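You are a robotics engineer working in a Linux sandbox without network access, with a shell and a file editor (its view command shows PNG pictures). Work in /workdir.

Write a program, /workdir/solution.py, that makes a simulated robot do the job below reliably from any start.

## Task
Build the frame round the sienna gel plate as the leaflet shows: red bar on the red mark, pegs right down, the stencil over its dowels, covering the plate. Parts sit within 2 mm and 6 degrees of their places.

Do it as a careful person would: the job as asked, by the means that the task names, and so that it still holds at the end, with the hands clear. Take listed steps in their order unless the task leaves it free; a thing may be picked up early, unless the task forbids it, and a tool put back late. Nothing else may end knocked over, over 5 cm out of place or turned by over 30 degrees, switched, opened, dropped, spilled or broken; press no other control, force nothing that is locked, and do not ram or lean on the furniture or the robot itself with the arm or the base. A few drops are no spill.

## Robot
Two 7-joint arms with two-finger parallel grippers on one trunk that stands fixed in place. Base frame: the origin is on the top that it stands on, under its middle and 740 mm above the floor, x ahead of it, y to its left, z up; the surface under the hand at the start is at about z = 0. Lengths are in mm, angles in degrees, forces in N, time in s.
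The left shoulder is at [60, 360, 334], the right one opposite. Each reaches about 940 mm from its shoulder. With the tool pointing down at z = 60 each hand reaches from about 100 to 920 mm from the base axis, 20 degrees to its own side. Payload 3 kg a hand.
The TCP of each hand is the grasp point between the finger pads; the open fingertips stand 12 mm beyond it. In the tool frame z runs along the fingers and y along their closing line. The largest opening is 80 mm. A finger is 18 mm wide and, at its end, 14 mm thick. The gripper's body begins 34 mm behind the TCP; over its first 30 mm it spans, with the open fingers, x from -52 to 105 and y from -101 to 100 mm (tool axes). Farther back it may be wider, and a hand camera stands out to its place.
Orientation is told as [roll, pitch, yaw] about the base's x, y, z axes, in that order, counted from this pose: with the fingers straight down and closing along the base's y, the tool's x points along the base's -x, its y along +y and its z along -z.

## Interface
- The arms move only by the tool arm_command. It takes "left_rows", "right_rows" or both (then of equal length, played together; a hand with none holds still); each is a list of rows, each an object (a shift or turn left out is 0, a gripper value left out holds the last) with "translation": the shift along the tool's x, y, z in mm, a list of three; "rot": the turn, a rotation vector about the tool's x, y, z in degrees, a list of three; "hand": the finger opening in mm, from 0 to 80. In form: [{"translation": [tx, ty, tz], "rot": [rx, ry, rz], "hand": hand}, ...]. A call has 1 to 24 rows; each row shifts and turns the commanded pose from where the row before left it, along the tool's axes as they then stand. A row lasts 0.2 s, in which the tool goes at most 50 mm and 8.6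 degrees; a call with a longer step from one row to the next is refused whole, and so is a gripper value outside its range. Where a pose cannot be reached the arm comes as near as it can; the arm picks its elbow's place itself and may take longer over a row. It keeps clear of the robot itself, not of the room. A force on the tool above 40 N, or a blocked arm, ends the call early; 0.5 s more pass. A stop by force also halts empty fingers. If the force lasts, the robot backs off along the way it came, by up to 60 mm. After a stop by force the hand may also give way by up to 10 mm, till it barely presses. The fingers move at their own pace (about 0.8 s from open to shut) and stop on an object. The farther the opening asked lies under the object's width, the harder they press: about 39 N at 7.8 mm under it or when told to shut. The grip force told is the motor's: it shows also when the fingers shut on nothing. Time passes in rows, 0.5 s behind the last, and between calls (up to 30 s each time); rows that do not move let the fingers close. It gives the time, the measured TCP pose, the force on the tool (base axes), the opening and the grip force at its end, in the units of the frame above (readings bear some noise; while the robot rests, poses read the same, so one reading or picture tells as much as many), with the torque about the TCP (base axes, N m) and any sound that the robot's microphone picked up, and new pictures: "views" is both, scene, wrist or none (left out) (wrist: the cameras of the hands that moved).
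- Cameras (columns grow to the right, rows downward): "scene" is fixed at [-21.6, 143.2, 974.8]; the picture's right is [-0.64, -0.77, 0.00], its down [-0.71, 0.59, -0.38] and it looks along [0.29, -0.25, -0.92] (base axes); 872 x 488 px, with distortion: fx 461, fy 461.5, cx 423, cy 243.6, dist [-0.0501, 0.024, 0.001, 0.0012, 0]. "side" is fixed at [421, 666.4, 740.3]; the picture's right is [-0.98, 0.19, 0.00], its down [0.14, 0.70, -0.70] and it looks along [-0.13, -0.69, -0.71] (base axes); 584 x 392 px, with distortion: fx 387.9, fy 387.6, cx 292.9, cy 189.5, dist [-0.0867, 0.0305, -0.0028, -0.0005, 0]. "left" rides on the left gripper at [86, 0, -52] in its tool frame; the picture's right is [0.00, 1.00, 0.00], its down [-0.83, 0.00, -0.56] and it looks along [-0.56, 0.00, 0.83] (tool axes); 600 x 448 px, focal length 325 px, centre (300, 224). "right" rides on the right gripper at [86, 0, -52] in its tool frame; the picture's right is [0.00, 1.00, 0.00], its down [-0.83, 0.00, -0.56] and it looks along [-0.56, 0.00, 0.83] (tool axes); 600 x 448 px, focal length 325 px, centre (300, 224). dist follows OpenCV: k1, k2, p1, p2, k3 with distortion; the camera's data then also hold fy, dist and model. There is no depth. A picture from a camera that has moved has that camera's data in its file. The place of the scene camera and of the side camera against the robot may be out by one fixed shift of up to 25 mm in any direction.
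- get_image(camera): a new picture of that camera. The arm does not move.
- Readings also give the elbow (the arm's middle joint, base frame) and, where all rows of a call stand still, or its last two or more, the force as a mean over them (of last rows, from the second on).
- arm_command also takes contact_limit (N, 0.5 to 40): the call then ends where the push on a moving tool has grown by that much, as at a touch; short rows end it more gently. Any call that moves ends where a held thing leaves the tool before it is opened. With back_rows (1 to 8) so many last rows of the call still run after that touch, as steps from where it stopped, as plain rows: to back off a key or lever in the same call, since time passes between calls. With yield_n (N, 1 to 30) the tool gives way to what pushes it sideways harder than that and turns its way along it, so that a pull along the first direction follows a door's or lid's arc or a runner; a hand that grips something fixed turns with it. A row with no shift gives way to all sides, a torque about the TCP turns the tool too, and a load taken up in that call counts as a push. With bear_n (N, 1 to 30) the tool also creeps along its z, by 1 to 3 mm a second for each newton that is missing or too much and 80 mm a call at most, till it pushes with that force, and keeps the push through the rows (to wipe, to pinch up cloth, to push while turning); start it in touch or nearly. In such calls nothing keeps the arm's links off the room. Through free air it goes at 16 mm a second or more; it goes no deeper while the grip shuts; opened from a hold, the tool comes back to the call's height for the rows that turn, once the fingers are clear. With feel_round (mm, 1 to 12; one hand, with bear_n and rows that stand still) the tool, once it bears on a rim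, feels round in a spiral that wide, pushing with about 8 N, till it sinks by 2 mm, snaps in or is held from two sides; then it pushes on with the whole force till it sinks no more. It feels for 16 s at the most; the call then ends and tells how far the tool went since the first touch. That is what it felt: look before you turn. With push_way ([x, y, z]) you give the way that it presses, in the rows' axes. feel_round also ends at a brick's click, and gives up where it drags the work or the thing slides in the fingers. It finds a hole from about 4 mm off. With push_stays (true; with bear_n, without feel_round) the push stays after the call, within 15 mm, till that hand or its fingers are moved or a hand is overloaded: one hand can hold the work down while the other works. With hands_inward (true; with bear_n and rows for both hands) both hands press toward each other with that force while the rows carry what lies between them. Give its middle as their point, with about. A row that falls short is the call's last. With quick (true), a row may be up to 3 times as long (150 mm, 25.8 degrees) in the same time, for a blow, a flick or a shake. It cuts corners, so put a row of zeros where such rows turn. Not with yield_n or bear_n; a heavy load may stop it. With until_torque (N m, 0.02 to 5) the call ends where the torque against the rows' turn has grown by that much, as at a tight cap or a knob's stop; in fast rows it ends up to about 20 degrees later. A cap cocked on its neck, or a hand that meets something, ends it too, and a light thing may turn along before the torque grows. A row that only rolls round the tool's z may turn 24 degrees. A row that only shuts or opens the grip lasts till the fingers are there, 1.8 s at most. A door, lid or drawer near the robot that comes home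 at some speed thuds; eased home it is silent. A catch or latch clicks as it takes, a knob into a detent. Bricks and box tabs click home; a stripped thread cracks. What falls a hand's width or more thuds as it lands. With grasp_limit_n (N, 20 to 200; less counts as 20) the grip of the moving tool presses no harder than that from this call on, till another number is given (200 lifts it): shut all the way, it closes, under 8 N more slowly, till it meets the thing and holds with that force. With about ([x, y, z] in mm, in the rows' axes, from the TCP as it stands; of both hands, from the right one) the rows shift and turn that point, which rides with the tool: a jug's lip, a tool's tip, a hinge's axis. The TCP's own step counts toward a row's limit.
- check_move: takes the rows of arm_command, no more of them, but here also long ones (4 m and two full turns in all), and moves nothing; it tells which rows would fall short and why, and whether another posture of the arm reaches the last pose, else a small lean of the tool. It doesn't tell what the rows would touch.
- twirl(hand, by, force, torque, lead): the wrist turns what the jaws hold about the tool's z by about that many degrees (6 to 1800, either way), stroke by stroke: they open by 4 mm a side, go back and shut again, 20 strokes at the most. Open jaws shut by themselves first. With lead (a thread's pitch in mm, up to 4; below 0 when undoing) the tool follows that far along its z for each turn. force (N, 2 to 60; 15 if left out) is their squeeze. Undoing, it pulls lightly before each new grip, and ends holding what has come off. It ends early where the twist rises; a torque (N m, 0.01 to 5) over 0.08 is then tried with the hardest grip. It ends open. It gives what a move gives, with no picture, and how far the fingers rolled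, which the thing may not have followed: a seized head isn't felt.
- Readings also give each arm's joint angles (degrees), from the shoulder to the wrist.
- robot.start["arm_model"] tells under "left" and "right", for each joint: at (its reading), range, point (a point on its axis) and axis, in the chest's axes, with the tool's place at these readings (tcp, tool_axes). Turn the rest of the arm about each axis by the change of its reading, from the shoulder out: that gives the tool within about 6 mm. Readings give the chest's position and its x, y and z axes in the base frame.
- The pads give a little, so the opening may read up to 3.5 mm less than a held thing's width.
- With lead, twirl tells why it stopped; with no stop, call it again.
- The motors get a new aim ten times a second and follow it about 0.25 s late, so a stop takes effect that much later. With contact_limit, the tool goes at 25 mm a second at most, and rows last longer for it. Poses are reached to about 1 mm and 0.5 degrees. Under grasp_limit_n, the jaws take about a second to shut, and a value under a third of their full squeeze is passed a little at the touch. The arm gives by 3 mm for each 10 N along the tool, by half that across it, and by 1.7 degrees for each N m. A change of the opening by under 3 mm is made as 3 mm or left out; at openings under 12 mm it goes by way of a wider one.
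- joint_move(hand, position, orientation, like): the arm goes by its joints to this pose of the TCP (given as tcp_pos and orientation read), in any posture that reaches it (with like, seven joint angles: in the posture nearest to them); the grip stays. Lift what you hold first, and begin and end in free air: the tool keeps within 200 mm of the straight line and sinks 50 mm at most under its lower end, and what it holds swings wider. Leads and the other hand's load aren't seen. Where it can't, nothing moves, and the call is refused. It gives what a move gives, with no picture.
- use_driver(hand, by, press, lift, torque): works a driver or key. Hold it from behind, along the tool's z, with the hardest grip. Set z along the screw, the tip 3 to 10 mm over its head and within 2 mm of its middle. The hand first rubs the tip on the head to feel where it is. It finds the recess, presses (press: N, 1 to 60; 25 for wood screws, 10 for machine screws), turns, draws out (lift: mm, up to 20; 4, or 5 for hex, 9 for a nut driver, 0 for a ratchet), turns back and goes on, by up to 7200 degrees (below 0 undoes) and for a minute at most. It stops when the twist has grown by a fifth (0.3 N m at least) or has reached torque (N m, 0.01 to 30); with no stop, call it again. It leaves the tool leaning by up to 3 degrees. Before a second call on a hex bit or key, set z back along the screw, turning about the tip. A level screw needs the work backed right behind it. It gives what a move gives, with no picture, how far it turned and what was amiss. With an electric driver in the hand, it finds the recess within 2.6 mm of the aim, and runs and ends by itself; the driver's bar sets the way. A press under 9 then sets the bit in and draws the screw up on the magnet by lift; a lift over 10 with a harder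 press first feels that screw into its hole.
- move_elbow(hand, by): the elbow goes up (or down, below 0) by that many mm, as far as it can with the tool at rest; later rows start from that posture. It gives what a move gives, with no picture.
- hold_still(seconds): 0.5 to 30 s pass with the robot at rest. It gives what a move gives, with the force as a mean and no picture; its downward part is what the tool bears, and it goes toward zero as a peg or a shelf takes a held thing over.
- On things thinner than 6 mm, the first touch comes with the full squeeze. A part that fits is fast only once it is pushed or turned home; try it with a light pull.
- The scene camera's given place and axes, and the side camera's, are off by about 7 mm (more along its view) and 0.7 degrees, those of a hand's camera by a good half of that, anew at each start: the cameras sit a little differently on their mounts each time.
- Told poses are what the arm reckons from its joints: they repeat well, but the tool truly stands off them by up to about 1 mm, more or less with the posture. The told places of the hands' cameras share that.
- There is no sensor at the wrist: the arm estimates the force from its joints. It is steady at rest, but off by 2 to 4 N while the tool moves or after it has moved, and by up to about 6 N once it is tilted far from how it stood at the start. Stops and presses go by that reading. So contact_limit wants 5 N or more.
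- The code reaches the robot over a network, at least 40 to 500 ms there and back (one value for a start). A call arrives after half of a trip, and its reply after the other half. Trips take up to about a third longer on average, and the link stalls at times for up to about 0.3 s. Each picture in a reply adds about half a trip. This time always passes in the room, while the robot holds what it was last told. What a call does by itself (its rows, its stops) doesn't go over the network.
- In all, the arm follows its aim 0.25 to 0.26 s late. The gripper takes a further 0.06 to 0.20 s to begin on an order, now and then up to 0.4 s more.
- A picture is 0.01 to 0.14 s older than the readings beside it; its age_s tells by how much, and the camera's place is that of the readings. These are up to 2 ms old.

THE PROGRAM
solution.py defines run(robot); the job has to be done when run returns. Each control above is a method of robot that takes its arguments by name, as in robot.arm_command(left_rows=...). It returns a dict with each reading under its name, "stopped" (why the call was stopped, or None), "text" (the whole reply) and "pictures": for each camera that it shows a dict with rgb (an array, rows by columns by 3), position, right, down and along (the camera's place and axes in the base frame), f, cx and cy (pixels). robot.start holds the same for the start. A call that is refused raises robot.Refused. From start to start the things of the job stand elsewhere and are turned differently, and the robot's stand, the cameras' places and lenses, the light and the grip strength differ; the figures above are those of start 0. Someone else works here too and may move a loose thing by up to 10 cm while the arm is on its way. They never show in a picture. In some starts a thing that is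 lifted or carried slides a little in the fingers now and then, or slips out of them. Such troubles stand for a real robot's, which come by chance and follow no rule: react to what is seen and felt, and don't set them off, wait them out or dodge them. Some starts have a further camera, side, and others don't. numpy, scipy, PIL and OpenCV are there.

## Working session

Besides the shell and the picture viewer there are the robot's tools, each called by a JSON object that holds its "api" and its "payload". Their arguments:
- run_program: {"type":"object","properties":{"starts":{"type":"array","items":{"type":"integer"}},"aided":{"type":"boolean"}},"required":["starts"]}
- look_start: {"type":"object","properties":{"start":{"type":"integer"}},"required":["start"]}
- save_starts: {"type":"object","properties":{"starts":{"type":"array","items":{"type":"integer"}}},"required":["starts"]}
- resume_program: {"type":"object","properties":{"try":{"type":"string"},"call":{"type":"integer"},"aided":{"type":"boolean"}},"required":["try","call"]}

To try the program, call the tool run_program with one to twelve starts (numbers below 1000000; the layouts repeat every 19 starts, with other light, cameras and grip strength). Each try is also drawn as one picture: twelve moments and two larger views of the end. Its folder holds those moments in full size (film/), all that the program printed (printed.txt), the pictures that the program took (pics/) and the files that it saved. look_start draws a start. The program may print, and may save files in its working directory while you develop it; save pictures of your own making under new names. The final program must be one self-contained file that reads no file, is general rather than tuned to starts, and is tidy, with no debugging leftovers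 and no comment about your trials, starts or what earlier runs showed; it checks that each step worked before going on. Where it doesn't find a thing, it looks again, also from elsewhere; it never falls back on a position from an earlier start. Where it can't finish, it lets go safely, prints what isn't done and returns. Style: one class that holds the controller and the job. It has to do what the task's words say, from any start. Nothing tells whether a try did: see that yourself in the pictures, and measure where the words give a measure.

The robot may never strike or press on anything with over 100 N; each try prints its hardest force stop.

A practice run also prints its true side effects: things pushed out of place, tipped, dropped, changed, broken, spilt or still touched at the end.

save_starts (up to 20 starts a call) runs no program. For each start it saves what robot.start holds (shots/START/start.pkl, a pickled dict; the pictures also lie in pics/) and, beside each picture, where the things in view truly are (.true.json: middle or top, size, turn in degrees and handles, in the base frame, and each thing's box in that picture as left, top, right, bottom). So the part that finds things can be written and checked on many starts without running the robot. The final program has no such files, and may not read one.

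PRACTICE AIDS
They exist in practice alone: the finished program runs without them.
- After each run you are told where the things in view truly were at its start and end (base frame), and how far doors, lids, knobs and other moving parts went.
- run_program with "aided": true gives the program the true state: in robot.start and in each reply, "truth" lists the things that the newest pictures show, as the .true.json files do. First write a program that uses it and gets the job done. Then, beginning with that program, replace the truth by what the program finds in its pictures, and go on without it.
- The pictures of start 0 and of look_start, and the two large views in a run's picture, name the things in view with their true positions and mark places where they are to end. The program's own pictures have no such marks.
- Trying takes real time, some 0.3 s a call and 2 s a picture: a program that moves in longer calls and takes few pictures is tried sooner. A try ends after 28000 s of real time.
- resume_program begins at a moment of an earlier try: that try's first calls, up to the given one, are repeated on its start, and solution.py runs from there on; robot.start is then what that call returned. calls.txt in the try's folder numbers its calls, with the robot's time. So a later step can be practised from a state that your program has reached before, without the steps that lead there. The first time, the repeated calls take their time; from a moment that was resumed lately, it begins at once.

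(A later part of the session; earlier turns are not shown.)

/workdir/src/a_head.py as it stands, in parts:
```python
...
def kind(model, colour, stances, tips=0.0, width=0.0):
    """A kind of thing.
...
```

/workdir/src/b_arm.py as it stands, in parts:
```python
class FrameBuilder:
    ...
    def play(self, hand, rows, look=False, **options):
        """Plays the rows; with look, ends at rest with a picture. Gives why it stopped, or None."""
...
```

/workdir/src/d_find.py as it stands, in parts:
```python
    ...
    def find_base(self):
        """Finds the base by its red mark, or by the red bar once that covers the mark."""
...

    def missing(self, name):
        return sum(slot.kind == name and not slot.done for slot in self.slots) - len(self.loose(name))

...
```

```bash
cd /workdir && cat src/e_plan.py src/f_job.py
```

```text
    # ------------------------------------------------------------------ choosing hand and grip

    def obstacles(self, margin, but=None):
        """The height map of all that the hands must keep off."""
        things = ROBOT_ROOM + [(KINDS[part.kind], part.pose) for part in self.parts if part is not but]
        if self.base is not None:
            things += [*self.fixed_things(), (LEAFLET_ROOM, self.base)]
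        return self.relief(things, margin)

    def clearance(self, heights, pose, points):
        points = placed(pose, points)
        return (points[:, 2] - self.height_at(heights, points)).min()

    def strain(self, hand, pose):
        """How awkward the pose is for that arm: near 0 is easy, and 10 or more is out of reach."""
        reach = norm(pose[:3, 3] - 220 * pose[:3, 2] - [60, 360 * HANDS[hand], 334])
        yaw, middle = self.wrist_yaw(hand, pose)
        return (np.interp(reach, (305, 320, 345, 420, 680, 770, 800, 815), (10, 3, 1, 0, 0, 1, 3, 10))
                + np.interp(abs(yaw - middle), (0, 100, 145, 160), (0, 0.3, 1.5, 10)))

    @staticmethod
    def grip_at(pose, height, yaw=0, pitch=0, slide=0):
        """The tool with the lowest corner of its fingertips this high above the pose's origin."""
        lean = np.radians(pitch)
        return pose @ frame(slide) @ tool_pose((0, 0, height + TIP * np.cos(lean) + 9 * abs(np.sin(lean))), yaw, pitch)

    def grips(self, part, for_hand_over=False):
        """The ways to take the part, as (cost, tool pose)."""
        model, pose = KINDS[part.kind], part.pose
        if model.rods and abs(pose[2, 2]) > 0.8:
            upright = frame(*pose[:3, 3])
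            return [(abs(pitch) / 14, self.grip_at(upright, model.tips, yaw, pitch))
                    for yaw in range(0, 360, 15) for pitch in (0, 15, -15, 30, -30, 40)]
        if model.rods:
            level = frame(*pose[:3, 3], yaw=heading(pose[:3, 2]))
            if for_hand_over:
                return [(-pitch / 14, self.grip_at(level, -4.5, 0, pitch, -11)) for pitch in (0, -12)]
            return [(abs(pitch) / 14 + abs(skew) / 12 + abs(slide) / 10, self.grip_at(level, -4.5, yaw + skew, pitch, slide))
                    for yaw, skew, pitch, slide in product((0, 180), (0, 15, -15), (0, 12, -12, 22, -22, 32), (0, 7, -7))]
        rolled = pose @ frame(roll=-90 * np.round(heading(pose[2, [2, 1]]) / 90))
        return [(abs(pitch) / 9 + abs(slide) / 20, self.grip_at(rolled, model.tips, yaw, pitch, slide))
                for yaw, pitch, slide in product((0, 180), (0, 12, -12, 20), (0, 15, -15, 30, -30))]

    def plan(self, part, grips, goals):
        """Chooses hand, grip and opening to bring the part to one of its goals, or gives None.

        goals holds the poses of the part that will do, for each hand."""
        width, heights, options = KINDS[part.kind].width, self.obstacles(2, but=part), []
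        hands = {spare: hand_points(width + spare) for spare in (18, 10, 6)}
        for cost, grip in grips:
            spare = next((spare for spare, points in hands.items() if self.clearance(heights, grip, points) > 0.3), None)
            for hand in HANDS if spare else ():
                effort = cost + self.strain(hand, grip) + (18 - spare) / 6
                if effort < 10:
                    options.append((effort, hand, grip, width + spare))
        plans = []
        for effort, hand, grip, opening in sorted(options, key=lambda option: option[0])[:150]:
            puts = [goal @ inv(part.pose) @ grip for goal in goals[hand]]
            costs = [self.strain(hand, put) + abs(self.wrist_yaw(hand, put)[0] - self.wrist_yaw(hand, grip)[0]) / 250
                     + 10 * (self.clearance(heights, put, hands[6][72:]) < 2) for put in puts]
            plans += [SimpleNamespace(cost=effort + costs[index], hand=hand, grip=grip, opening=opening,
                                      put=puts[index], goal=index) for index in np.argsort(costs)[:2]]
        for _ in range(40):
            best = min(plans, key=lambda plan: plan.cost, default=None)
            if best is None or best.cost >= 10:
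                break
            if self.reaches(best.hand, [best.grip, best.put]):
                return best
            for plan in plans:
                alike = plan.hand == best.hand and norm(gap(plan.grip, best.grip)[1]) < 32
                plan.cost += 10 if plan is best else 0.4 * alike
        return None

    def free_spots(self, part):
        """Poses for the part, resting as it does now, on clear stretches of the board."""
        points = KINDS[part.kind].points
        heights, level, spots = self.obstacles(24, but=part), self.base[2, 3] - 12, []
        resting = nudged(part.pose, -part.pose[:3, 3])
        resting = nudged(resting, turn=np.degrees(np.cross(resting[:3, np.abs(resting[2, :3]).argmax()], UP))
                         * np.sign(resting[2, np.abs(resting[2, :3]).argmax()]))
        for x, y, yaw in product(range(70, -41, -22), range(-330, 331, 22), range(0, 360, 45)):
            spot = self.base @ frame(x, y, -12 - placed(resting, points)[:, 2].min(), yaw=yaw) @ resting
            if np.abs(self.height_at(heights, placed(spot, points[::6])) - level).max() < 1:
                spots.append(spot)
        return sorted(spots, key=lambda spot: norm(spot[:2, 3] - [400, 0]))[:24]

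    # ------------------------------------------------------------------ taking and handing over

    def take(self, part, plan):
        """Looks at the part from close by, grips it and lifts it."""
        hand, model = plan.hand, KINDS[part.kind]
        self.travel(hand, raised(plan.grip, 65), opening=50, look=True)
        view = self.view(hand)
        fits = [self.fit_loose(model, guess, view, 8) for guess in [part.pose, *part.rivals]]
        pose, quality = max(fits, key=lambda fit: fit[1] * (1 if fit is fits[0] else 0.85))
        if quality < (0.36 if model.rods else 0.55):
            self.parts.remove(part)
            self.mistaken.append(part)
            raise RuntimeError(f'the {part.kind} is not where it was seen')
        shift, turn = gap(part.pose, pose)
        tipped = np.degrees(np.arccos(min(1, pose[:3, 2] @ part.pose[:3, 2])))
        before, part.pose, part.rivals = part.pose, pose, []
        if norm(shift) > 6 or tipped > 20:
            raise RuntimeError(f'the {part.kind} rests otherwise than it seemed')
        if model.rods:
            turn = UP * wrapped(heading(pose[:3, 2]) - heading(before[:3, 2])) * (abs(pose[2, 2]) < 0.8)
        grip = nudged(before, shift, turn) @ inv(before) @ plan.grip
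        self.move(hand, [raised(grip, 24)], 15, opening=plan.opening)
        self.parts.remove(part)
        self.grasp(hand, part.kind, pose, grip)
        self.rise(hand, 20, 5)

    def grasp(self, hand, name, pose, grip):
        """Goes the last bit down onto the part and shuts the fingers on it."""
        self.move(hand, [raised(grip, 6)], 4, contact_limit=10)
        self.move(hand, [grip], 2, contact_limit=10)
        held = inv(self.tool(hand)) @ pose
        held[1, 3] = 0
        self.set_fingers(hand, 0)
        if not KINDS[name].width - 10 < self.opening(hand) < KINDS[name].width + 3:
            raise RuntimeError(f'the fingers missed the {name}')
        self.load = SimpleNamespace(hand=hand, kind=name, pose=held)

    def release(self, hand, spare=8):
        """Opens the fingers a little, makes sure that they are free, and draws them up."""
        self.load = None
        for _ in range(3):
            self.set_fingers(hand, min(80, self.opening(hand) + spare))
            if self.state[f'{hand}_grip_force'] < 5:
                break
        self.rise(hand, 30, 7)

    def fit_load(self, view):
        """Finds out how the load lies in the fingers, where it may have slid."""
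        model, expected = KINDS[self.load.kind], view.tool @ self.load.pose
        slides = [(0, 0, 0), (0, 3, 0), (0, 7, 0), (3, 2, 0), (-3, 2, 0), (0, 2, 5), (0, 2, -5), (0, 2, 11), (0, 2, -11)]
        doubt = (1.5, 1.5, 2, 1.5, 1.5, 1) if model.rods else (3, 1, 2, 1, 2, 1)
        fits = [self.fit(model, view.tool @ frame(x, 0, z, pitch=pitch) @ self.load.pose, [view], doubt)
                for x, z, pitch in slides]
        pose, quality = max(fits, key=lambda fit: fit[1] - 0.01 * norm(np.hstack(gap(expected, fit[0]))))
        if quality < 0.25 or self.opening(view.hand) < 4:
            raise RuntimeError(f'the {self.load.kind} is not seen in the fingers')
        self.load.pose = inv(view.tool) @ pose
        return model, pose

    def set_down(self, spot):
        """Lowers the load onto a free spot and lets go."""
        hand = self.load.hand
        put = spot @ inv(self.load.pose)
        self.travel(hand, raised(put, 14))
        self.play(hand, self.rows(self.tool(hand), [raised(put, -1)], 1.2, 2), contact_limit=7)
        self.release(hand)

    def stand_up(self, part, slot):
        """Takes a lying rod with one hand, turns it upright in the air and passes it to the other."""
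        model, seat, meetings = KINDS[part.kind], self.base @ slot.pose, {}
        for giver, side in HANDS.items():
            can_finish = self.strain(self.other(giver), tool_pose(seat[:3, 3] + 25 * UP)) < 3
            meetings[giver] = [frame(400, y * side, 190, yaw=-90 * side) @ frame(yaw=twist)
                               for y in (0, 60) for twist in (0, 20 * side, -20 * side) if can_finish]
        ends = [part.pose] + [part.pose @ frame(roll=180)] * (part.kind == 'dowel')
        for end in ends:
            ahead = unit(end[:3, 2])
            across = unit(np.cross(UP, ahead))
            part.pose = end.copy()
            part.pose[:3, :2] = np.c_[np.cross(across, ahead), across]
            plan = self.plan(part, self.grips(part, for_hand_over=True), meetings)
            if plan:
                break
        else:
            return False
        self.take(part, plan)
        giver, taker, meeting = plan.hand, self.other(plan.hand), meetings[plan.hand][plan.goal]
        self.rise(giver, 130, 20)
        self.travel(giver, plan.put, look=True)
        pose = self.fit_load(self.view(giver))[1]
        grip = self.grip_at(frame(*pose[:3, 3]), model.tips + 2, heading(meeting[:3, 0]) + 180)
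        self.travel(taker, raised(grip, 50), opening=40, look=True)
        covers = [(finger_shape(self.opening(giver))[0], self.tool(giver))]
        seen, quality = self.fit(model, pose, [self.view(taker)], (2, 2, 0.7, 1, 1, 1), covers)
        if quality < 0.3:
            raise RuntimeError(f'the {part.kind} is not seen in the other hand')
        grip = nudged(grip, seen[:3, 3] - pose[:3, 3])
        self.move(taker, [raised(grip, 22)], 10)
        self.grasp(taker, part.kind, seen, grip)
        self.set_fingers(giver, 40)
        self.move(giver, [self.tool(giver) @ frame(z=-70)], 15)
        self.park(giver)
        puts = [seat @ frame(yaw=yaw) @ inv(self.load.pose) for yaw in range(0, 360, 15)]
        self.load.pose = self.load.pose @ frame(yaw=-15 * np.argmin([self.strain(taker, put) for put in puts]))
        return True

    # ------------------------------------------------------------------ putting parts in

    def aim(self, slot, lift, aside=0):
        """Holds the load above its place and measures both in one picture. Gives the pose of the place."""
        hand = self.load.hand
        self.travel(hand, self.base @ slot.pose @ frame(0, aside, lift + 8) @ inv(self.load.pose))
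        for _ in range(3):
            hover = self.base @ slot.pose @ frame(0, aside, lift)
            self.move(hand, [hover @ inv(self.load.pose)], 5, 2, look=True)
            view = self.view(hand)
            load = self.fit_load(view)
            self.track_base(view, [load])
            shift, turn = gap(load[1], self.base @ slot.pose @ frame(0, aside, lift))
            if norm(shift) < 3 and norm(turn) < 2.5:
                return self.seat(slot, view, [load])
            self.rise(hand, 6)
        raise RuntimeError(f'the {slot.kind} does not stay put in the fingers')

    def seat(self, slot, view, covers=()):
        """Where the part belongs. Pegs, dowels and stencil go by the bar under them, which has a little play."""
        if slot in self.slots[:4]:
            return self.base @ slot.pose
        bar = self.slots[2 if slot.pose[0, 3] > 0 else 3]
        covers = [*covers, *(thing for thing in self.fixed_things()[2:] if thing[0] is not KINDS[bar.kind])]
        pose, quality = self.fit(KINDS[bar.kind], self.base @ bar.pose, [view], (0.5, 0.5, 0.02, 0.02, 0.02, 0.2), covers, 3)
        if quality < 0.35:
            raise RuntimeError(f'the {bar.kind} is not seen in its place')
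        return pose @ inv(bar.pose) @ slot.pose

    def roll_in(self, slot, seat, steps):
        """Leads a bar through (along, outward, lift, roll) steps, rolled about its outer lower edge."""
        outward = np.sign(slot.pose[:3, 1] @ slot.pose[:3, 3])
        edge = np.array([0, 10 * outward, KINDS[slot.kind].boxes[:, 2].min()])
        way = [seat @ frame(*(edge + [along, outward * out, lift]), -outward * roll) @ frame(*-edge) @ inv(self.load.pose)
               for along, out, lift, roll in steps]
        self.move(self.load.hand, way[:1], 4, 2)
        self.play(self.load.hand, self.rows(self.tool(self.load.hand), way[1:], 1.1, 1))

    def put_side_bar(self, slot):
        """Dips one edge into the pocket, lets the pocket's ends and wall guide it, and lays it flat."""
        self.roll_in(slot, self.aim(slot, 16), [
            (-1.8, -1.5, 6, 5), (-1.8, -1.5, -0.5, 5), (2, -1.5, -0.5, 5), (-1.5, -1.5, -0.5, 5), (0, -1.5, -0.5, 5),
            (0, 1.8, -0.5, 5), (0, 1.5, -1.5, 0), (0, 0, -2, 0)])
        self.release(self.load.hand, 4.5)

    def put_cross_bar(self, slot):
        """Lays the bar in the side bars' notches, a little off lengthwise, and pushes it on till it drops."""
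        hand = self.load.hand
        end = -HANDS[hand] * np.sign((self.base @ slot.pose)[1, 0])
        seat = self.aim(slot, 24)
        self.roll_in(slot, seat, [(6 * end, out, lift, roll) for out, lift, roll in (
            (-1.5, 19, 5), (-1.5, 13, 5), (1.8, 13, 5), (1.5, 12, 0), (0, 11, 0), (0, 7.5, 0))])
        self.release(hand, 9)
        push = min((self.grip_at(seat, 4, yaw, slide=121 * end) for yaw in (0, 180)), key=lambda pose: self.strain(hand, pose))
        back = seat[:3, 0] * end
        self.travel(hand, nudged(push, 11 * back + 26 * UP), opening=0)
        self.move(hand, [nudged(push, 11 * back)], 4, contact_limit=10)
        self.play(hand, self.rows(self.tool(hand), [nudged(push, -0.7 * back)], 1, 1))
        self.move(hand, [nudged(push, 4 * back), nudged(push, 4 * back + 35 * UP)], 6)

    def push_down(self, hand, goal, entry, firmness):
        """Pushes the tool down to the goal step by step, giving way sideways. Gives how far it is short.

        It pushes gently while it is still entry mm or more above the goal, then with up to firmness N."""
        self.play(hand, [{}] * 2)
        idle, before = self.force(hand), np.inf
        for _ in range(45):
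            shift, push = gap(self.tool(hand), goal)[0], self.force(hand) - idle
            short = -shift[2]
            bottomed = short < 1 and before - short < 0.4 and push[2] > 6
            if short < -1.2 or bottomed or push[2] > (min(firmness, 17) if short > entry else firmness):
                break
            step = np.r_[np.clip(0.35 * shift[:2] + 0.06 * push[:2], -0.6, 0.6), -2.0] @ self.tool(hand)[:3, :3]
            before = short
            if self.play(hand, [{'translation': (step / 2).tolist()}] * 2 + [{}] * 2):
                idle = idle + 0
        self.play(hand, self.rows(self.tool(hand), [raised(self.tool(hand), max(0, push[2] - 3) * 0.3)], 2, 1))
        return short

    def put_straight_in(self, slot, depth, firmness, aside=0):
        """Lowers a peg, a dowel or the stencil by depth mm into its place, feeling round where it catches."""
        hand = self.load.hand
        goal = self.aim(slot, depth + 7, aside) @ inv(self.load.pose)
        self.move(hand, [raised(goal, depth + 6)], 4, 1)
        self.move(hand, [raised(goal, depth + 2)], 1.5, 1)
        for attempt in range(3):
            if attempt:
                down = -UP @ self.tool(hand)[:3, :3]
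                self.play(hand, [{}] * 3, bear_n=12, feel_round=2 + attempt, push_way=down.tolist())
                self.rise(hand, 2)
            short = self.push_down(hand, goal, depth - 2.5, firmness)
            if short < 1.2:
                break
        if short > depth - 4:
            self.rise(hand, 20, 4)
            raise RuntimeError(f'the {slot.kind} does not go in')
        self.release(hand, 11)

    def press(self, slot, pose):
        """Presses a part that stands too high in its place down with the shut fingertips."""
        top = KINDS[slot.kind].points[:, 2].max()
        heights, points, seat = self.obstacles(2), hand_points(0), self.base @ slot.pose
        options = [(hand, self.grip_at(frame(*seat[:3, 3]), top, yaw)) for hand in HANDS for yaw in range(0, 360, 30)]
        for hand, goal in sorted(options, key=lambda option: self.strain(*option)):
            if self.clearance(heights, goal, points) > 0 and self.reaches(hand, [goal]):
                proud = pose[2, 3] - seat[2, 3]
                self.travel(hand, raised(goal, proud + 25), opening=0)
                self.move(hand, [raised(goal, proud + 3)], 4)
                self.push_down(hand, goal, np.inf, 33)
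                self.rise(hand, 30)
                return hand
        raise RuntimeError(f'no hand reaches the {slot.kind} to press it')

    def measure(self, hand, slot):
        """Looks at a place from close by and from above. Gives the part's pose there and how far it is out."""
        model, views = KINDS[slot.kind], []
        self.rise(hand, 35, 20, opening=80, look=True)
        for view in (self.view(hand), self.look_down(hand, self.base[0, 3] + 15, self.base[1, 3], 250)):
            self.track_base(view, [(model, self.base @ slot.pose)])
            views.append((view, self.base))
        for view, base in views:
            view.camera, view.tool = (self.base @ inv(base) @ pose for pose in (view.camera, view.tool))
        seat = self.base @ slot.pose
        doubt = (0.7, 0.7, 3, 2, 2, 1) if model.rods else (3, 2, 3, 3, 2, 1)
        pose, quality = self.best_fit(model, [raised(seat, lift) for lift in (0, 3, 8, 14)], [view for view, _ in views],
                                      doubt, self.fixed_things()[2:], reach=6)
        if quality < 0.35:
            raise RuntimeError(f'the {slot.kind} is not seen in its place')
        errors = np.vstack([placed(pose, corners) - placed(seat, corners) for corners in model.solids[:1]])
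        return pose, errors

    def confirm(self, hand, slot):
        """Makes sure that the part sits right down in its place, pressing it if need be."""
        for _ in range(3):
            pose, errors = self.measure(hand, slot)
            if errors[:, 2].mean() < 1.2 and np.abs(errors).max() < 2.3:
                slot.done = True
                return
            if slot in self.slots[:4]:
                self.parts.append(SimpleNamespace(kind=slot.kind, pose=pose, merit=1, rivals=[]))
                break
            hand = self.press(slot, pose)
        raise RuntimeError(f'the {slot.kind} does not sit right down')

    # ------------------------------------------------------------------ the job

    def fetch(self, slot):
        """Gets a part for this place into a hand, the right way up."""
        model, seat = KINDS[slot.kind], self.base @ slot.pose
        if not self.loose(slot.kind):
            self.survey([slot.kind], self.last_seen)
        if not self.loose(slot.kind):
            self.mistaken = []
            raise RuntimeError(f'no {slot.kind} is found')
        parts = sorted(self.loose(slot.kind), key=lambda part: (part.pose[2, 2] < 0.8, norm(gap(part.pose, seat)[0])))
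        for part in parts:
            self.last_seen = part.pose[:3, 3]
            if part.pose[2, 2] > 0.8:
                turns = range(0, 360, 15 if model.rods else 360 if slot.kind == 'stencil' else 180)
                goals = [seat @ frame(yaw=turn) for turn in turns]
                plan = self.plan(part, self.grips(part), dict.fromkeys(HANDS, goals))
                if plan:
                    self.take(part, plan)
                    self.load.pose = self.load.pose @ frame(yaw=-turns[plan.goal])
                    return
            elif model.rods and self.stand_up(part, slot):
                return
        for part in parts:
            spots = self.free_spots(part)
            plan = self.plan(part, self.grips(part), dict.fromkeys(HANDS, spots))
            if plan:
                self.take(part, plan)
                self.set_down(spots[plan.goal])
                self.last_seen = spots[plan.goal][:3, 3]
                return self.fetch(slot)
        self.parts = [part for part in self.parts if part.kind != slot.kind]
        raise RuntimeError(f'no hand can take the {slot.kind}')

    def install(self, slot):
        self.fetch(slot)
        hand = self.load.hand
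        if slot.kind == 'side bar':
            self.put_side_bar(slot)
        elif slot.kind == 'peg':
            self.put_straight_in(slot, 23, 28)
        elif slot.kind == 'dowel':
            self.put_straight_in(slot, 16, 32)
        elif slot.kind == 'stencil':
            self.put_straight_in(slot, 20, 15, aside=28)
        else:
            self.put_cross_bar(slot)
        self.confirm(hand, slot)

    def recover(self):
        """Puts down what is still held and draws both hands up."""
        if self.load and self.opening(self.load.hand) > 4:
            hand = self.load.hand
            self.rise(hand, 25, 5)
            part = SimpleNamespace(kind=self.load.kind, pose=self.tool(hand) @ self.load.pose)
            spot = min(self.free_spots(part), key=lambda spot: self.strain(hand, spot @ inv(self.load.pose)))
            self.set_down(spot)
            self.last_seen = spot[:3, 3]
        self.load = None
        for hand in HANDS:
            if self.tool(hand)[2, 3] < 150:
                self.release(hand)

    def build(self):
        self.last_seen = None
        self.find_base()
        for hand in HANDS:
            self.calibrate(self.other(hand))
        self.survey(list(KINDS))
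        for slot in self.slots:
            for _ in range(6):
                try:
                    self.install(slot)
                    break
                except RuntimeError as trouble:
                    print(f'{slot.kind}: {trouble}')
                    self.recover()
            else:
                break
        for hand in HANDS:
            self.park(hand)
        print('Not done:', [slot.kind for slot in self.slots if not slot.done])
```

```bash
cd /workdir && cat dev/build.py dev/rec.py dev/trace.py; cat runs/023_start0/trace.txt | head -80
```

```text
import sys,glob
mode=sys.argv[1]
s=''.join(open(f).read() for f in sorted(glob.glob('/workdir/src/*.py')))
open('/workdir/dev/core.py','w').write(s)
if mode=='dev': s+=''.join(open(f).read() for f in ['/workdir/dev/rec.py']+sys.argv[2:])
compile(s,'solution.py','exec')
open('/workdir/solution.py','w').write(s); print(len(s.split('\n')),'lines')


import pickle, traceback, time
class Recorder:
    def __init__(s, robot):
        s.r = robot; s.start = robot.start; s.Refused = robot.Refused; s.log = [('start', {}, robot.start)]
    def __getattr__(s, name):
        def call(**kw):
            out = getattr(s.r, name)(**kw)
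            s.log.append((name, kw, out))
            if out.get('stopped'): print('   [stop]', out['stopped'][:110])
            return out
        return call
def run(robot):
    np.set_printoptions(precision=2, suppress=True, linewidth=150)
    rec = Recorder(robot); t = time.process_time()
    try: dev_main(rec)
    except Exception: print(traceback.format_exc())
    finally:
        pickle.dump(rec.log, open('log.pkl', 'wb')); print('cpu %.0f s' % (time.process_time() - t))

import functools, sys
OUT = open('trace.txt', 'w')
def say(*a): OUT.write(" ".join(map(str, a)) + "\n"); OUT.flush()
def P(T): return '(%.1f %.1f %.1f|z %.2f %.2f %.2f|x%.0f)' % (*T[:3, 3], *T[:3, 2], heading(T[:3, 0]))
def name_of(m): return next((k for k, v in KINDS.items() if v is m), 'base' if len(m.points) > 500 else 'fingers')
def wrap(name, after):
    f = getattr(FrameBuilder, name)
    @functools.wraps(f)
    def g(self, *a, **k):
        r = f(self, *a, **k); caller = sys._getframe(1).f_code.co_name
        t = after(self, r, caller, *a, **k)
        if t: say('%4d %5.0fs %s: %s' % (len(self.robot.log) - 1, self.state['time_s'], name, t))
        return r
    setattr(FrameBuilder, name, g)
def truths(self, kind, pose):
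    c = [t for t in self.state.get('truth', []) if kind.split()[0] in t['name'] and 'tilt' in t]
    t = min(c, key=lambda t: norm(np.array(t['centre']) - pose[:3, 3]), default=None)
    return ' true %s t%s' % (t['centre'], t['tilt']) if t else ''
def on_fit(self, r, caller, model, guess, *a, **k):
    if caller in ('track_base', 'seat', 'stand_up', 'calibrate'): return '%s %s q%.2f %s' % (caller, name_of(model), r[1], np.hstack(gap(guess, r[0])))
LAST = {}
def on_load(self, r, caller, view): return '%s held %s w%.1f' % (self.load.kind, P(self.load.pose), view.opening)
wrap('fit', on_fit)
wrap('fit_load', on_load)
wrap('fit_loose', lambda s, r, c, m, g, *a: c in ('take', '<listcomp>') and 'q%.2f %s%s' % (r[1], P(r[0]), truths(s, name_of(m), r[0])))
wrap('note_parts', lambda s, r, c, v: ' '.join('%s%.2f(%.0f,%.0f,%.0f)' % (p.kind[:4], p.merit, *p.pose[:3, 3]) for p in s.parts))
wrap('reaches', lambda s, r, c, h, g: not r and '%s NO %s %s' % (h, ' '.join(P(x) for x in g), s.robot.log[-1][2]['text'][:140].replace('\n', ' ')))
wrap('plan', lambda s, r, c, p, *a: '%s %s -> ' % (p.kind, P(p.pose)) + ('%s cost %.1f open %d grip %s put %s' % (r.hand, r.cost, r.opening, P(r.grip), P(r.put)) if r else 'none'))
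wrap('grasp', lambda s, r, c, h, *a: '%s w%.1f f%.0f held %s' % (h, s.opening(h), s.state[h + '_grip_force'], P(s.load.pose)))
wrap('push_down', lambda s, r, c, h, g, *a: 'short %.1f  off %s' % (r, gap(g, s.tool(h))[0]))
wrap('measure', lambda s, r, c, h, slot: '%s err mean %s max %.1f%s' % (slot.kind, r[1].mean(0), np.abs(r[1]).max(), truths(s, slot.kind, r[0])))
wrap('recover', lambda s, r, c: 'done')
_print = print
def print(*a): _print(*a); say('##', *a)
def dev_main(robot): FrameBuilder(robot).build()
   3    10s fit: calibrate base q0.88 [-0.27 -0.27 -0.36  0.04 -0.17 -0.04]
   3    10s fit: track_base base q0.88 [-0.77 -0.26 -0.22  0.05 -0.    0.06]
   5    20s fit: calibrate base q0.83 [-0.66  0.17  1.25  0.17  0.06  0.04]
   5    20s fit: track_base base q0.83 [-0.49 -0.77  1.22 -0.1  -0.01  0.11]
   8    29s note_parts: side0.79(385,-167,21) red 0.78(385,-287,20) pale0.72(385,-226,20) peg0.58(246,-267,31) peg0.50(245,-217,31) peg0.45(246,-167,31) peg0.42(246,-317,31)
  11    39s note_parts: side0.80(385,182,22) side0.79(385,-167,21) red 0.78(385,-287,20) pale0.72(385,-226,20) sten0.79(378,269,20) peg0.58(246,-267,31) peg0.50(245,-217,31) peg0.45(246,-167,31) peg0.42(246,-317,31) dowe0.54(232,155,31) dowe0.45(245,258,31)
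  12    39s plan: side bar (384.8 -166.6 20.9|z 0.00 -0.01 1.00|x178) -> left cost 0.5 open 38 grip (384.8 -166.7 35.4|z -0.00 0.01 -1.00|x-2) put (319.9 -82.8 45.5|z 0.00 -0.00 -1.00|x0)
  14    51s fit_loose: q0.82 (385.2 -167.1 21.3|z -0.00 -0.00 1.00|x178) true [385.0, -167.0, 22.0] t0
## Traceback (most recent call last):
  File "solution.py", line 1067, in run
    try: dev_main(rec)
         ~~~~~~~~^^^^^
  File "solution.py", line 1106, in dev_main
    def dev_main(robot): FrameBuilder(robot).build()
                         ~~~~~~~~~~~~~~~~~~~~~~~~~^^
  File "solution.py", line 1041, in build
    self.install(slot)
    ~~~~~~~~~~~~^^^^^^
  File "solution.py", line 1004, in install
    self.fetch(slot)
    ~~~~~~~~~~^^^^^^
  File "solution.py", line 987, in fetch
    self.take(part, plan)
    ~~~~~~~~~^^^^^^^^^^^^
  File "solution.py", line 741, in take
    self.parts.remove(part)
    ~~~~~~~~~~~~~~~~~^^^^^^
ValueError: The truth value of an array with more than one element is ambiguous. Use a.any() or a.all()

## cpu 12 s
```

```bash
cd /workdir && python - <<'E'
import re
p='src/f_job.py'; s=open(p).read()
s=s.replace("            self.parts.remove(part)\n","            self.forget(part)\n").replace("        self.parts.remove(part)\n","        self.forget(part)\n")
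s=s.replace("slot in self.slots[:4]","slot.kind.endswith('bar')")
s=s.replace("""            if self.play(hand, [{'translation': (step / 2).tolist()}] * 2 + [{}] * 2):
                idle = idle + 0
""","""            self.play(hand, [{'translation': (step / 2).tolist()}] * 2 + [{}] * 2)
""")
s=s.replace("        self.last_seen = None\n        self.find_base()","        self.find_base()")
open(p,'w').write(s)
p='src/d_find.py'; s=open(p).read()
s=s.replace("    def missing(self, name):","    def forget(self, part):\n        self.parts = [other for other in self.parts if other is not part]\n\n    def missing(self, name):")
open(p,'w').write(s)
p='src/b_arm.py'; s=open(p).read()
s=s.replace("        self.load = None\n","        self.last_seen = None\n        self.load = None\n",1)
open(p,'w').write(s)
E
python dev/build.py dev dev/trace.py
```

```text
1109 lines
```

{"api": "run_program", "payload": {"starts": [0], "aided": true}}

```text
start 0: the program ran to its end; ended at 810 s after 394 calls; force stops 0; side effects: none; picture: runs/024_start0/film.png
truly, at the start (base frame, mm): dark side bar middle [385.0, 183.0, 22.0], turned -88.0 degrees; dark side bar middle [385.0, -167.0, 22.0], turned -92.0 degrees; pale front bar middle [385.0, -227.0, 20.0], turned 1.0 degrees; red back bar middle [385.0, -287.0, 20.0], turned -1.0 degrees; yellow peg middle [245.0, -167.0, 30.0], turned -90.0 degrees; yellow peg middle [245.0, -217.0, 30.0], turned -90.0 degrees; yellow peg middle [245.0, -267.0, 30.0], turned -90.0 degrees; yellow peg middle [245.0, -317.0, 30.0], turned -90.0 degrees; register dowel middle [232.0, 155.0, 30.0], turned 81.0 degrees; register dowel middle [245.0, 258.0, 30.0], turned -90.0 degrees; framed pebble stencil middle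 [351.0, 309.0, 19.0], turned -145.0 degrees; frame leaflet middle [620.0, 8.0, 133.0], turned -90.0 degrees; frame project board middle [355.0, 8.0, 16.0], turned -90.0 degrees; gel plate base middle [320.0, 8.0, 26.0], turned -90.0 degrees; teal t-shirt middle [329.0, -496.0, 32.0], its own corners (two of the hem, then the upper outer ends) [[241.0, -504.0, 2.0], [314.0, -491.0, 1.0], [374.0, -594.0, 1.0], [270.0, -420.0, 1.0]], the middle of its top edge [416.0, -519.0, 2.0], 21% lying open
truly, at the end (base frame, mm): dark side bar middle [321.0, 98.0, 31.0], turned -90.0 degrees; dark side bar middle [320.0, -82.0, 31.0], turned -90.0 degrees; pale front bar middle [257.0, 9.0, 32.0], turned 90.0 degrees; red back bar middle [384.0, 8.0, 32.0], turned 90.0 degrees; yellow peg middle [385.0, 98.0, 34.0], turned -89.0 degrees; yellow peg middle [257.0, -81.0, 34.0], turned -90.0 degrees; yellow peg middle [384.0, -82.0, 34.0], turned -94.0 degrees; yellow peg middle [257.0, 98.0, 34.0], turned -150.0 degrees; register dowel middle [384.0, -31.0, 42.0], turned 82.0 degrees; register dowel middle [385.0, 49.0, 42.0], turned -88.0 degrees; framed pebble stencil middle [337.0, 9.0, 47.0], turned -90.0 degrees; teal t-shirt middle [329.0, -496.0, 32.0], its own corners (two of the hem, then the upper outer ends) [[241.0, -504.0, 2.0], [314.0, -491.0, 1.0], [374.0, -594.0, 1.0], [270.0, -420.0, 1.0]], the middle of its top edge [416.0, -519.0, 2.0], 21% lying open; spotted cloth middle [332.0, 521.0, 15.0], its own corners [[468.0, 591.0, 1.0], [253.0, 601.0, 1.0], [205.0, 443.0, 1.0], [448.0, 453.0, 2.0]], 38% lying open
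   [stop] stopped in row 3 (left hand): it sank and bears again, or is held from two sides; the commanded pose is now th
peg: the peg is not where it was seen
   [stop] stopped in row 3 (left hand): it sank and bears again, or is held from two sides; the commanded pose is now th
peg: no peg is found
   [stop] stopped in row 10 (left hand): the held thing left the tool; the commanded pose is now the measured one
peg: stopped in row 10 (left hand): the held thing left the tool; the commanded pose is now the measured one
   [stop] stopped in row 3 (left hand): it sank and bears again, or is held from two sides; the commanded pose is now th
Not done: []
cpu 48 s
```

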